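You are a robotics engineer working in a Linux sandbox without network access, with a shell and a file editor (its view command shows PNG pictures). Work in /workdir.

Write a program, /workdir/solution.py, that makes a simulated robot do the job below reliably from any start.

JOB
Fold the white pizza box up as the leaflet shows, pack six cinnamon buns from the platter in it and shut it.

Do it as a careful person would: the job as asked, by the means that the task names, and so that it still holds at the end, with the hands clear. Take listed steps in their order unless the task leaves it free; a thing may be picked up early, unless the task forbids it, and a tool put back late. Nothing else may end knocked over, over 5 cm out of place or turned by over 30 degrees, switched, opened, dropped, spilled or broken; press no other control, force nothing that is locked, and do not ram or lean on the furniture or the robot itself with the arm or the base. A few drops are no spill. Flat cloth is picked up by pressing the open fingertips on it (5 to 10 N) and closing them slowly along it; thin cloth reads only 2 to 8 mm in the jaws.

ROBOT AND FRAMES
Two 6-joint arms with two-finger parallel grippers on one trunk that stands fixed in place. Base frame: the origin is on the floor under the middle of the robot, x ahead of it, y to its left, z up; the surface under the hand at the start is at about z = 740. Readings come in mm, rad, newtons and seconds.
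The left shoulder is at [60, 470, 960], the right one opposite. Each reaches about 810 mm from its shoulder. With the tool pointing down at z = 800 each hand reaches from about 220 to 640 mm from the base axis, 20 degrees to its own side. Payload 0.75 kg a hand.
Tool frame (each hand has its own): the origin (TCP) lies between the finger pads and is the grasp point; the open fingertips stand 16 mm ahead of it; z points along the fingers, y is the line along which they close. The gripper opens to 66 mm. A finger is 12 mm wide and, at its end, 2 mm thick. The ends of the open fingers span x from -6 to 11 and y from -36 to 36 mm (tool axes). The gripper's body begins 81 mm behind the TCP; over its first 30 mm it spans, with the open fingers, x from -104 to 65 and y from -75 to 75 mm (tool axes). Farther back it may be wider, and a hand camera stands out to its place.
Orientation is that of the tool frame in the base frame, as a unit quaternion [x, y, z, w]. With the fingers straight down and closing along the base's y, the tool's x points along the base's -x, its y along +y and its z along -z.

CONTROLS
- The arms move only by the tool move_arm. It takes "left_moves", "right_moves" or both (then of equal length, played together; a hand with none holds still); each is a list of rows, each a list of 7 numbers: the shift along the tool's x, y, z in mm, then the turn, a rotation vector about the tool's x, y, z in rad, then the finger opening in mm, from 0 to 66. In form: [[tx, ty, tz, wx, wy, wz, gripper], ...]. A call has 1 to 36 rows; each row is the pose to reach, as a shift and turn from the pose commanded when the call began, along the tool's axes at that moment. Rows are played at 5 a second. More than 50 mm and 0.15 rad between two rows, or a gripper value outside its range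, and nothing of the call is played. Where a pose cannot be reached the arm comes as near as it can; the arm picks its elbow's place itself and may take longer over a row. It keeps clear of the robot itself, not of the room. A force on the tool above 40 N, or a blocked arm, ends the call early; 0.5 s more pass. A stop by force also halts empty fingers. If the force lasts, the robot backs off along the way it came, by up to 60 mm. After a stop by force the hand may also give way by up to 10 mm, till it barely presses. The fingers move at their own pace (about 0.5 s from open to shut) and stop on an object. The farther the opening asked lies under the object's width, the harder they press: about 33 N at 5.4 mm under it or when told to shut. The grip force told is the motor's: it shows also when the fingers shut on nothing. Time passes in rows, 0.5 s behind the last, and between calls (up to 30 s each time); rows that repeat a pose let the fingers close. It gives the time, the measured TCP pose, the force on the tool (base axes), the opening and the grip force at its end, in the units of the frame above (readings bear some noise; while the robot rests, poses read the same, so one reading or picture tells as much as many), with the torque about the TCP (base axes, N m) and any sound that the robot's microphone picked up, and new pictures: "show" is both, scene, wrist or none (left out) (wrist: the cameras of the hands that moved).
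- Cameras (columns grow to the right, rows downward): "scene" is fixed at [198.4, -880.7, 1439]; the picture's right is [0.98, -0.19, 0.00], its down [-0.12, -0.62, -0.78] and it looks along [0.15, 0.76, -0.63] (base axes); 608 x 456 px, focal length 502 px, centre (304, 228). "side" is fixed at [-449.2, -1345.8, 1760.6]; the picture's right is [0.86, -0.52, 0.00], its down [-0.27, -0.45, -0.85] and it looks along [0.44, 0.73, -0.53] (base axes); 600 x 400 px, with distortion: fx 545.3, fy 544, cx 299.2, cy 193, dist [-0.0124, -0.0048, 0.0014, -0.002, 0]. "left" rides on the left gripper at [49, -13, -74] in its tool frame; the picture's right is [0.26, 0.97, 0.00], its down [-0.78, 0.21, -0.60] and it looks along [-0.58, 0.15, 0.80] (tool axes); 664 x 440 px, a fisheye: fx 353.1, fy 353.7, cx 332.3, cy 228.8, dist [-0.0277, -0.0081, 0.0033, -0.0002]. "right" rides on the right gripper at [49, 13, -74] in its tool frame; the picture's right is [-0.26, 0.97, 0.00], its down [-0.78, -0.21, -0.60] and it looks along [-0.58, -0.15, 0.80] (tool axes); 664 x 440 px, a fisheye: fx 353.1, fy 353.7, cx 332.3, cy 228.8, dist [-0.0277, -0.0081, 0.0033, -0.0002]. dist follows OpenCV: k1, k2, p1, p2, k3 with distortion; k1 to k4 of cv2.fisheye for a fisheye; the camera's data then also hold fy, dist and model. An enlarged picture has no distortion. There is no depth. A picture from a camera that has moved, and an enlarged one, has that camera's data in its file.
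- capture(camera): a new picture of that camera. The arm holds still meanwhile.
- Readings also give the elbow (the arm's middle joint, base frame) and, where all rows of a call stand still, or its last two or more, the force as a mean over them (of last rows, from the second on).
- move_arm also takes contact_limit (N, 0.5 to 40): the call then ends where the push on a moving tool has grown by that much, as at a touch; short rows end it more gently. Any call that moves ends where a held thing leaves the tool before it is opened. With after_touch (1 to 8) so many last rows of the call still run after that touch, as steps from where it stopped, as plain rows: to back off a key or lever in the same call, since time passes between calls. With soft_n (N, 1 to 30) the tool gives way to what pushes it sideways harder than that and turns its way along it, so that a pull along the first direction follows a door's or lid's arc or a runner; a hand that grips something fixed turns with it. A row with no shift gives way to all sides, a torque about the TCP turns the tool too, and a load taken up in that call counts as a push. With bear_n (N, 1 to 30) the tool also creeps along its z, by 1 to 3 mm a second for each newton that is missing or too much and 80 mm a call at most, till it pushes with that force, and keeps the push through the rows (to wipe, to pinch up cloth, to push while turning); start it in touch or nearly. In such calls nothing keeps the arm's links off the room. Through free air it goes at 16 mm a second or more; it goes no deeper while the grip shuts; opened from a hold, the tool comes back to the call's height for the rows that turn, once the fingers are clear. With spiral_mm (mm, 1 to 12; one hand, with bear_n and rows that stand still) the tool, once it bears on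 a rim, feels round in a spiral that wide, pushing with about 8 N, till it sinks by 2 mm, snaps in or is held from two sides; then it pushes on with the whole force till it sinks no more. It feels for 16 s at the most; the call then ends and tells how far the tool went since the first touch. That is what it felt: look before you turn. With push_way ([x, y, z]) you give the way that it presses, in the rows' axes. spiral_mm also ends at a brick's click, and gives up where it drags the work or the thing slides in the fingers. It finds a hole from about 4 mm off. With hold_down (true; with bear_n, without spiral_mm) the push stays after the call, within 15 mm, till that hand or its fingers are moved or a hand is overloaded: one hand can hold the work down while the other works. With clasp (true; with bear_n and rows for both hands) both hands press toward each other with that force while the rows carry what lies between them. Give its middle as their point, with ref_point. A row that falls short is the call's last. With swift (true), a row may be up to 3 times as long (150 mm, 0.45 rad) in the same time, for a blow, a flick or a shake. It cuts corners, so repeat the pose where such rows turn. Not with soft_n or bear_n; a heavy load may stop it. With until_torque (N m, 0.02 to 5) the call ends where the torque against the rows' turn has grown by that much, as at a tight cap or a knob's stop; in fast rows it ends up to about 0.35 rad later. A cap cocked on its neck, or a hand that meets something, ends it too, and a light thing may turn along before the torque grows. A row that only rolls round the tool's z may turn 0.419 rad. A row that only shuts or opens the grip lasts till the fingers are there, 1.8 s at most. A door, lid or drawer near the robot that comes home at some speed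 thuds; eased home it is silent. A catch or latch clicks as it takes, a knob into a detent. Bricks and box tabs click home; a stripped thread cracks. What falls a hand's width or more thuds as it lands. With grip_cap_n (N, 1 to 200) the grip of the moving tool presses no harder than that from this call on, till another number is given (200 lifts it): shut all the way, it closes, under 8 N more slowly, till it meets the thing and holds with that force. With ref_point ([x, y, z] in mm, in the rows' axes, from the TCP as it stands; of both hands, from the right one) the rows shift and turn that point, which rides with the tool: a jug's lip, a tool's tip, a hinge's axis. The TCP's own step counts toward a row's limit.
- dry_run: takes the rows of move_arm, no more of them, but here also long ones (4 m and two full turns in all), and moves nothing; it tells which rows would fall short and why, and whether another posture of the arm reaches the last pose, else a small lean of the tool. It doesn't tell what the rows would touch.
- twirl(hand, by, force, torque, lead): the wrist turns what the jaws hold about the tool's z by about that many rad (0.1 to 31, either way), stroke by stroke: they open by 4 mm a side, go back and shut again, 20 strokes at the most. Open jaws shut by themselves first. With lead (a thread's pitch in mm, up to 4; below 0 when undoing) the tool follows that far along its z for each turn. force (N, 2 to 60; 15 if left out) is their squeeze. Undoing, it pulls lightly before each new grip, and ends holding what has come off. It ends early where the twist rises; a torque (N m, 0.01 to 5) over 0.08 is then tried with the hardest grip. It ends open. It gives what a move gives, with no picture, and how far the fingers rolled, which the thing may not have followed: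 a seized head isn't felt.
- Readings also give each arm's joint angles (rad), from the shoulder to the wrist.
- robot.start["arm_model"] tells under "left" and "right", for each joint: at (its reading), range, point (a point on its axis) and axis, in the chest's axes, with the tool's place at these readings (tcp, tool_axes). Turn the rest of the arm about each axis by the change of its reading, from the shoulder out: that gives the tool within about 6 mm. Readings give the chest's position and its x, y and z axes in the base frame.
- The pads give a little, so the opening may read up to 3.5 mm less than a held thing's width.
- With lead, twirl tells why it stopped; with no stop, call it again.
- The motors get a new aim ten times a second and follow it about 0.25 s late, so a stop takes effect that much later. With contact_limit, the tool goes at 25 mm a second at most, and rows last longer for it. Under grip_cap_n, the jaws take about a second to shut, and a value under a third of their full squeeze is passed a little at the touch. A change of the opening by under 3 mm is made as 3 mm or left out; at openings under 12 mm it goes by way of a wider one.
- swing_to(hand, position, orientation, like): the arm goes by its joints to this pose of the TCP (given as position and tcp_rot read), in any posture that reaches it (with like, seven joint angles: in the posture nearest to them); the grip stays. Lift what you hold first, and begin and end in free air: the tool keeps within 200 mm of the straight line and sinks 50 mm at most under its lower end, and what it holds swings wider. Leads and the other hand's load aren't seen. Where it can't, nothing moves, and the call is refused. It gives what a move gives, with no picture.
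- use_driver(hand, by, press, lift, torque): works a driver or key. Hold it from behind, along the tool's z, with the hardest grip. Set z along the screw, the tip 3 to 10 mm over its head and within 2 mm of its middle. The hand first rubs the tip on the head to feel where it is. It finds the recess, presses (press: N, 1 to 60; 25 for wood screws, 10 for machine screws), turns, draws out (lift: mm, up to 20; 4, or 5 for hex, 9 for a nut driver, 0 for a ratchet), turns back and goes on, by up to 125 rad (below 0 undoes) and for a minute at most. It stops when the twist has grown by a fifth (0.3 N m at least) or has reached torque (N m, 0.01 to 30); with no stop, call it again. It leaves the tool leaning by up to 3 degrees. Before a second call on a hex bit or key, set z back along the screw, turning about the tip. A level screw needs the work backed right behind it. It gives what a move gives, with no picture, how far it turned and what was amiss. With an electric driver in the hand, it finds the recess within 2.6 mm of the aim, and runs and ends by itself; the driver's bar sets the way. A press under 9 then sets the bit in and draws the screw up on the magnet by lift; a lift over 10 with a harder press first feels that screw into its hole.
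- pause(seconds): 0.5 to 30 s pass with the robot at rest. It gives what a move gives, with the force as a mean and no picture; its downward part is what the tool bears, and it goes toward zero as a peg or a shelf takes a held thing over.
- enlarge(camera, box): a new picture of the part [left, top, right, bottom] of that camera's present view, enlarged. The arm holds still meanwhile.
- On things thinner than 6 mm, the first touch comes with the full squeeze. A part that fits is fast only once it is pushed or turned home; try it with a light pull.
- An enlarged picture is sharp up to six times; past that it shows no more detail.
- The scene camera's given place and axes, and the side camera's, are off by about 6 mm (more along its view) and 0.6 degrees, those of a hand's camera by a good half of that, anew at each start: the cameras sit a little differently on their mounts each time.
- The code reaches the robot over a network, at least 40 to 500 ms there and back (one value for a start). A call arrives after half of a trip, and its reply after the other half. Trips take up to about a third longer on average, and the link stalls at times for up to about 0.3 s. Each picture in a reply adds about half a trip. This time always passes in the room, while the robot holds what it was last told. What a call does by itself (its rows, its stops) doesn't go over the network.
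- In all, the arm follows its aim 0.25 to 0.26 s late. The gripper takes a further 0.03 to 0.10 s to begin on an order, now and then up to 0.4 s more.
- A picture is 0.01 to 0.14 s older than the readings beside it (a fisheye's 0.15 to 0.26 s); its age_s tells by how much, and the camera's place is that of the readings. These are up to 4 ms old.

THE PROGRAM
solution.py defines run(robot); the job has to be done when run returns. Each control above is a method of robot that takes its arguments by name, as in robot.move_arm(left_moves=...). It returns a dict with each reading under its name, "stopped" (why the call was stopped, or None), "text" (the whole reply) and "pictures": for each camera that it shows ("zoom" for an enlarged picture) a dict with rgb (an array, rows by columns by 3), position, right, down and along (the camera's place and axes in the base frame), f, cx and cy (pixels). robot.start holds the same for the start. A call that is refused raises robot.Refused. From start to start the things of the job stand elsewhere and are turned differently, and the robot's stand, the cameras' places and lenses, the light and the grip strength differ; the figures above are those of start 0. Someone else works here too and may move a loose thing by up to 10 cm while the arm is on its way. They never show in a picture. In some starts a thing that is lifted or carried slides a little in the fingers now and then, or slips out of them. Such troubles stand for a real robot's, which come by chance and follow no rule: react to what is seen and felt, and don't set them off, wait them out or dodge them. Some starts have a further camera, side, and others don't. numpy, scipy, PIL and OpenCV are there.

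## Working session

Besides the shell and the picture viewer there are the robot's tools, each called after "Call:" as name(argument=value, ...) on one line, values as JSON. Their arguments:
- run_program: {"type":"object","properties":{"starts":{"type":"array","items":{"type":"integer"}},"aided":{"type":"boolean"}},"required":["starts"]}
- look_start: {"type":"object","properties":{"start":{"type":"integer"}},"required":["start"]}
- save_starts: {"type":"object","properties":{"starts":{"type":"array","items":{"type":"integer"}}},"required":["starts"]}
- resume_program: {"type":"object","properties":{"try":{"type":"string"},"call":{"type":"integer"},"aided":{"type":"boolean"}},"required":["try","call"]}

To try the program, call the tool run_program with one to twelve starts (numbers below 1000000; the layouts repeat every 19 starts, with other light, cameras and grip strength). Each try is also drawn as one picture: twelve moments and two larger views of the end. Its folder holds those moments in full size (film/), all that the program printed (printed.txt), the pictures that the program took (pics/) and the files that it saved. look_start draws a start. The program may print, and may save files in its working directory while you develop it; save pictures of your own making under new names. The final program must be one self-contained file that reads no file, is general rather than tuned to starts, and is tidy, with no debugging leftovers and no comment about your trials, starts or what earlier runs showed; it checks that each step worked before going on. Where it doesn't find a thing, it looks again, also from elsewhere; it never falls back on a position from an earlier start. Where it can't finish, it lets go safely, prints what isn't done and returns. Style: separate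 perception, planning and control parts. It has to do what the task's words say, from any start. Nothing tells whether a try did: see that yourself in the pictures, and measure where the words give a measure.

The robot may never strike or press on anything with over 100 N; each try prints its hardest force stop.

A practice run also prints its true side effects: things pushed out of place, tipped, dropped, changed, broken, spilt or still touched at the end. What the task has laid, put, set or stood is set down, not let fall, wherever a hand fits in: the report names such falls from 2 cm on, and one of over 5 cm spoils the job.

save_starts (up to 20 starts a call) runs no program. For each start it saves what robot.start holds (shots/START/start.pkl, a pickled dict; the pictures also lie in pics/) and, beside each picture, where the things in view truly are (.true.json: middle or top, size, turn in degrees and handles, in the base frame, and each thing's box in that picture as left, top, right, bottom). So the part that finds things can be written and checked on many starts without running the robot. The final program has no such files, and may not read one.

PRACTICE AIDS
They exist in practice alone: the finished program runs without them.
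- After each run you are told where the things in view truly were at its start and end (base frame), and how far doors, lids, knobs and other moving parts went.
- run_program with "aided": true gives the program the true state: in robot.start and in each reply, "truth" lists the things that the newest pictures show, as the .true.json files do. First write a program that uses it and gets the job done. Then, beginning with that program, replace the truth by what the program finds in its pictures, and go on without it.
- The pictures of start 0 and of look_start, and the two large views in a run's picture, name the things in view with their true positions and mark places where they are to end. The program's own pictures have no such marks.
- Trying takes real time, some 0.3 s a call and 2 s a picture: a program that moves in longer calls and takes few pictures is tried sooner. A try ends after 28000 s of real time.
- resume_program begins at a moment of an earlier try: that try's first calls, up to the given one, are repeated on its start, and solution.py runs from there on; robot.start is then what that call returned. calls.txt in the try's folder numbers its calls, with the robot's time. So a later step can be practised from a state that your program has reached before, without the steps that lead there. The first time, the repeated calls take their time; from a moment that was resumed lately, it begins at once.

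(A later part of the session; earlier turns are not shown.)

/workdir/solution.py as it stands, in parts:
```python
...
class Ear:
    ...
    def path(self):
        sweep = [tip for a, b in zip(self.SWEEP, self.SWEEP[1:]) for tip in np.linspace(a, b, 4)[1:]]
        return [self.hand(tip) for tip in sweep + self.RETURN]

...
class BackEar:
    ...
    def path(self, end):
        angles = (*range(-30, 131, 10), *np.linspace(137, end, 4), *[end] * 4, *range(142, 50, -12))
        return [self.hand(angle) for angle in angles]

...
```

View /tmp/packed125.png

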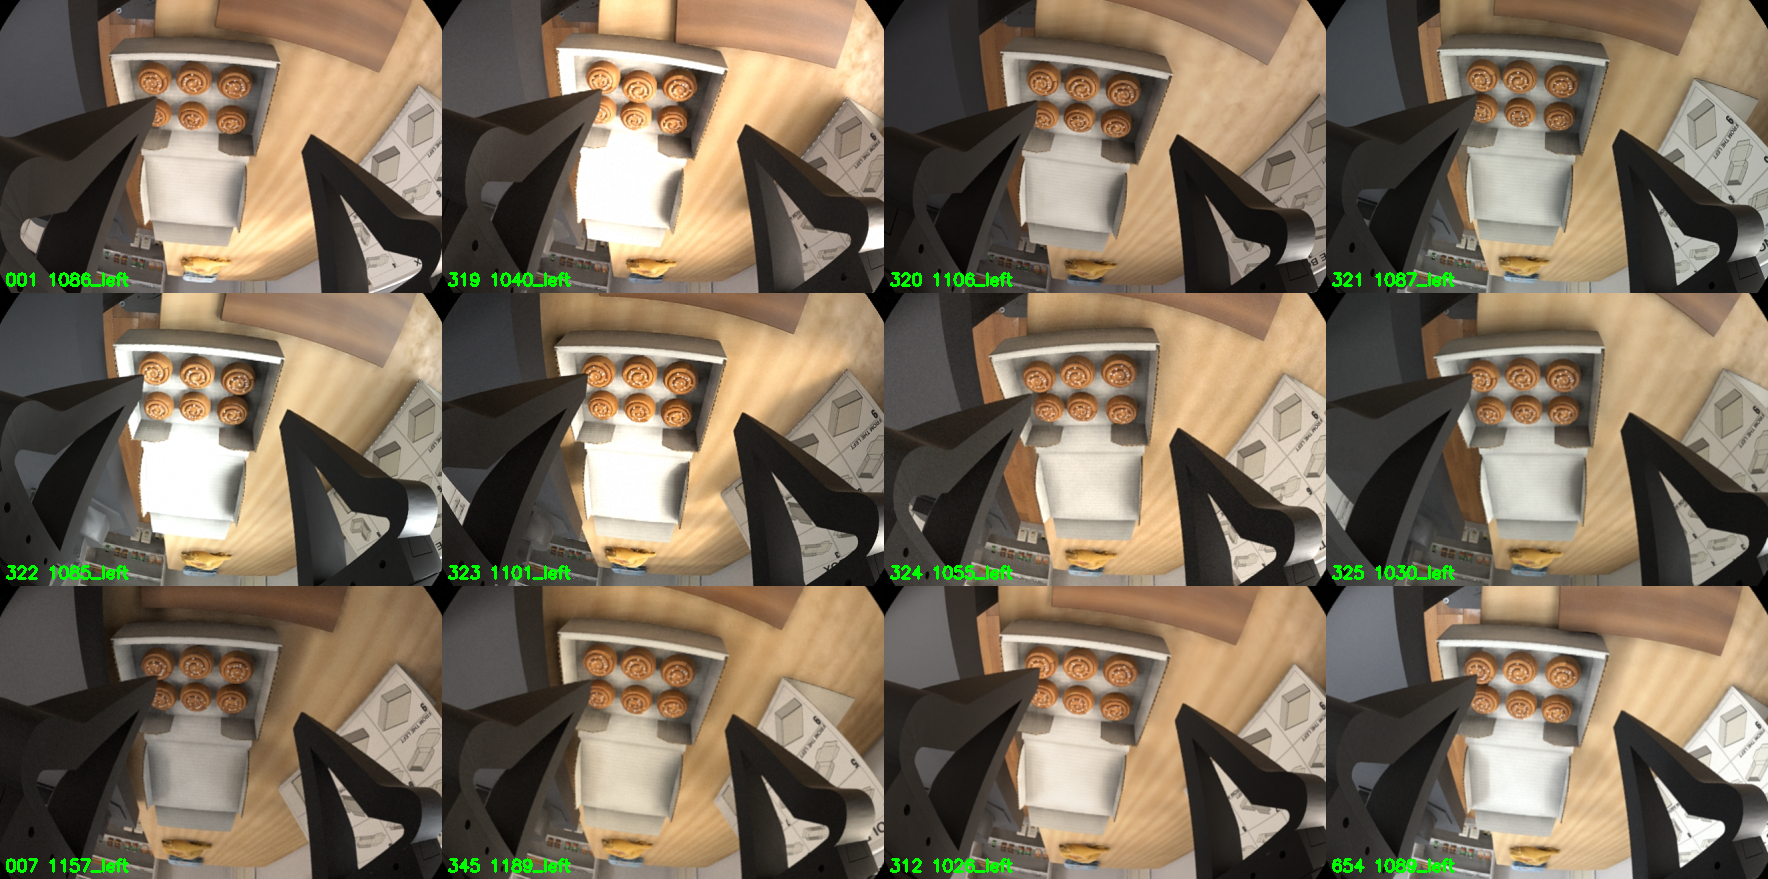

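View /tmp/shut125.png

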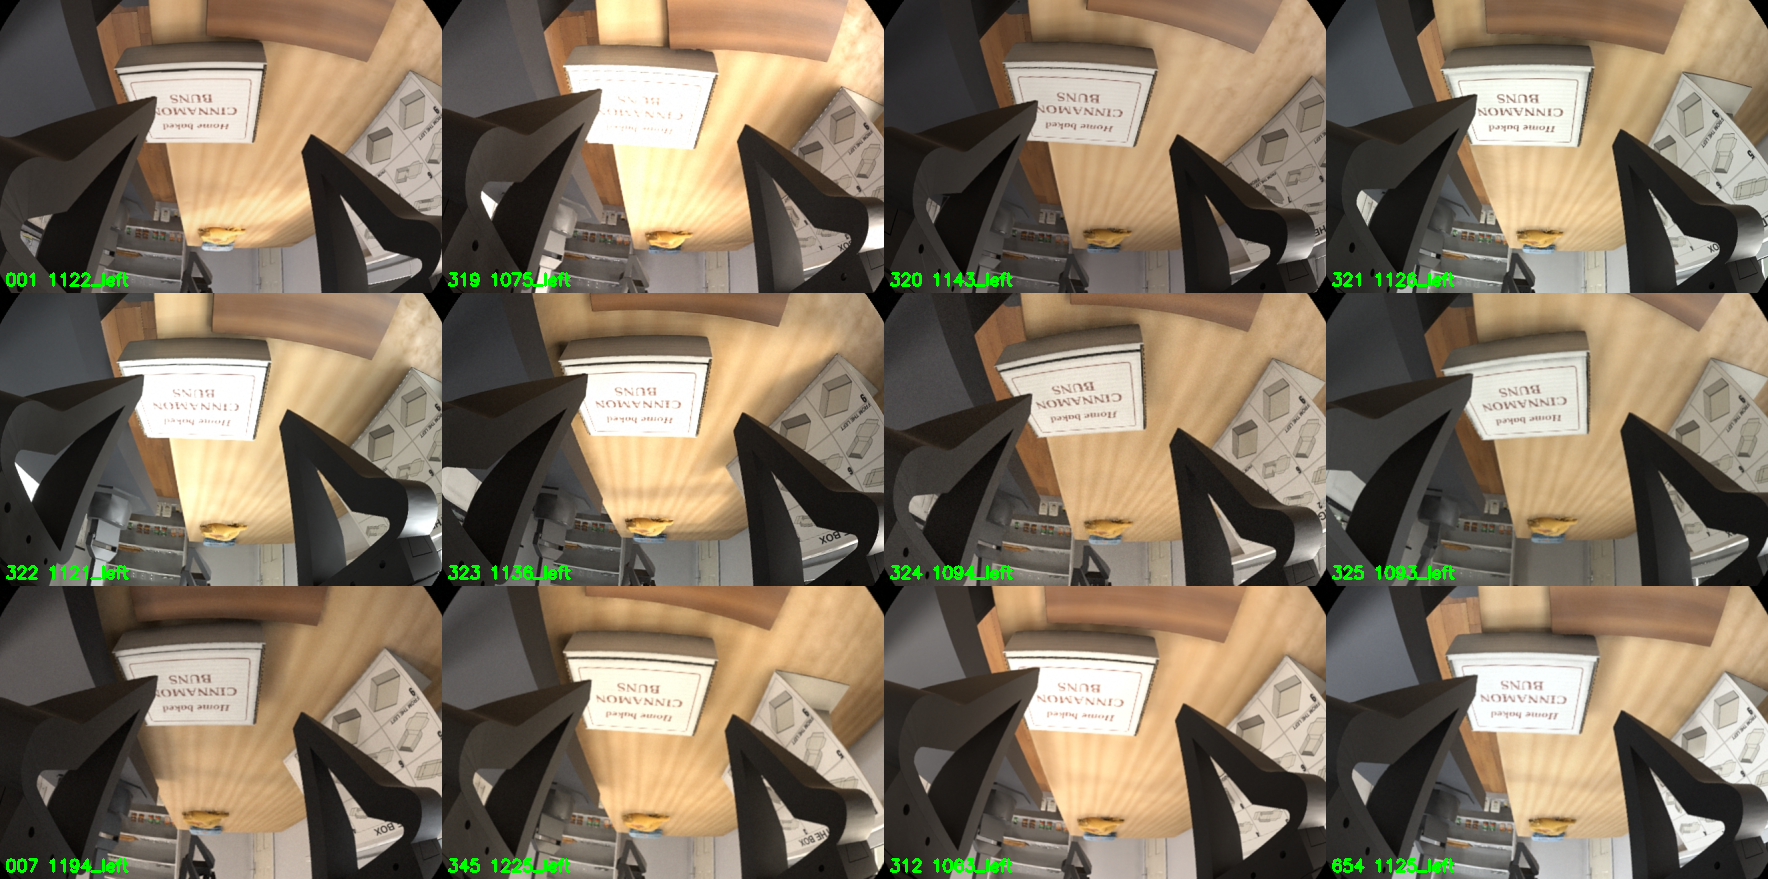

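```bash
cd /workdir && python3 - <<'E'
import glob,os,cv2,numpy as np
fs=sorted(glob.glob('runs/125_start325/pics/*.png'),key=lambda f:int(os.path.basename(f).split('_')[0]))[-8:]
L=[]
for f in fs:
    im=cv2.resize(cv2.imread(f),(442,293),interpolation=cv2.INTER_AREA); cv2.putText(im,os.path.basename(f)[:-4],(5,285),0,0.55,(0,255,0),2); L.append(im)
cv2.imwrite('/tmp/r325.png',np.vstack([np.hstack(L[:4]),np.hstack(L[4:])]))
E
tail -5 runs/125_start325/calls.txt | cut -c1-200; echo; cat runs/12[45]_start*/calls.txt | grep -i -o -E "thud|left the tool|crack|out of reach|blocked" | sort | uniq -c
echo; grep -n -E "open\(|pickle|truth|sys\.path|imwrite|\.save\(|np\.load|TODO|debug" solution.py; grep -n -E "^(import|from) " solution.py; grep -n "print(" solution.py; sed -n 1,22p solution.py
```

```text
1031 1730.4 s move_arm
1032 1731.5 s move_arm
1033 1732.3 s move_arm
1034 1733.4 s move_arm
1035 1734.9 s move_arm


6:import contextlib
7:import functools
8:import itertools
9:import re
11:import cv2
12:import numpy as np
13:from scipy.ndimage import gaussian_filter, map_coordinates
14:from scipy.optimize import least_squares
15:from scipy.spatial.transform import Rotation
305:    def footprint(self, grid, margin=0.0):
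596:        inside = turned.footprint(patch)
597:        rim = turned.footprint(patch, 14) & ~inside
691:    card, near = box.footprint(WORK_AREA), box.footprint(WORK_AREA, 6)
692:    around = box.footprint(WORK_AREA, 40) & ~near
2339:            print("Done:", steps.pop(0)[0])
2341:        print(f"Not done: {', '.join(name for name, _ in steps)}; {why}")
"""Fold a pizza box, pack six buns in it and shut it.

The file has five parts: geometry and models, perception, planning, control, and the job's steps.
Lengths are in mm, forces in N and angles in degrees, except for the arms' joints (rad).
"""
import contextlib
import functools
import itertools
import re

import cv2
import numpy as np
from scipy.ndimage import gaussian_filter, map_coordinates
from scipy.optimize import least_squares
from scipy.spatial.transform import Rotation


class Failed(Exception):
    """A step could not be done."""


# ======================================================================================
```

View /tmp/r325.png

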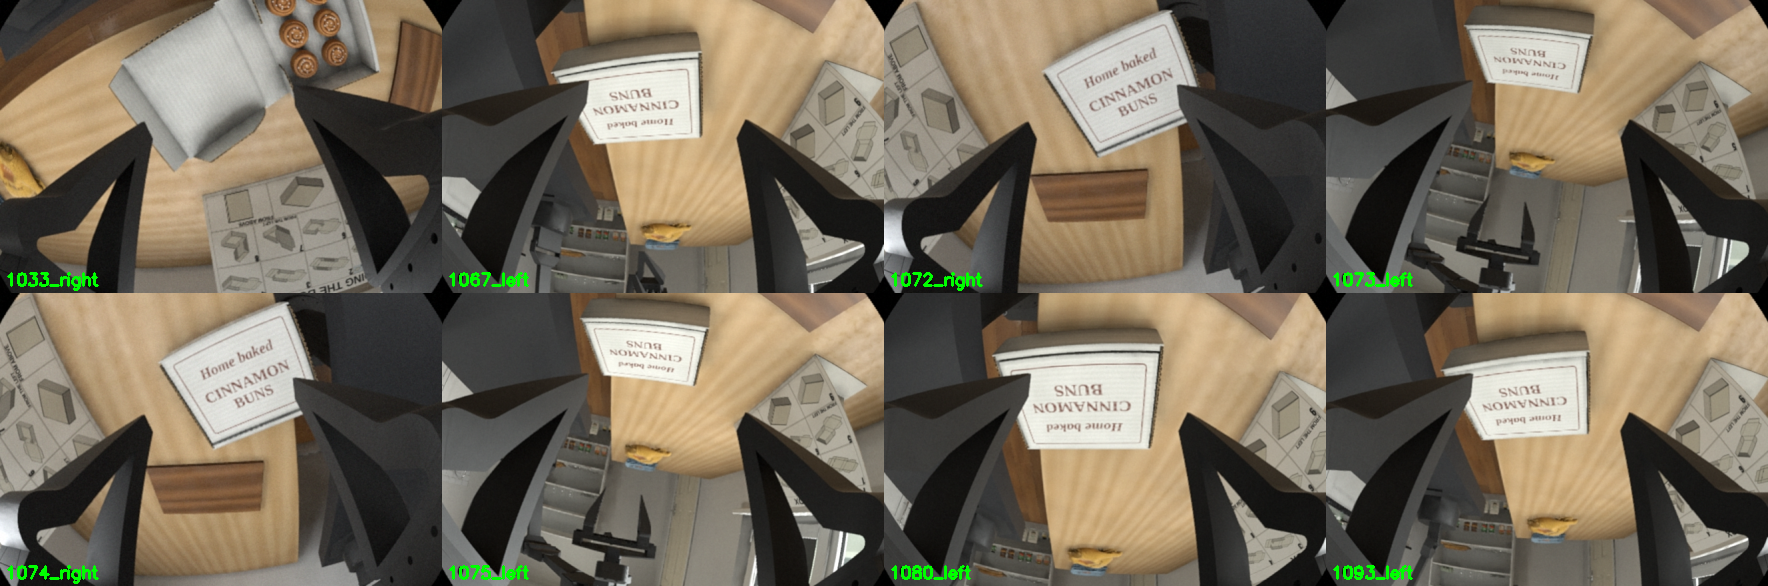

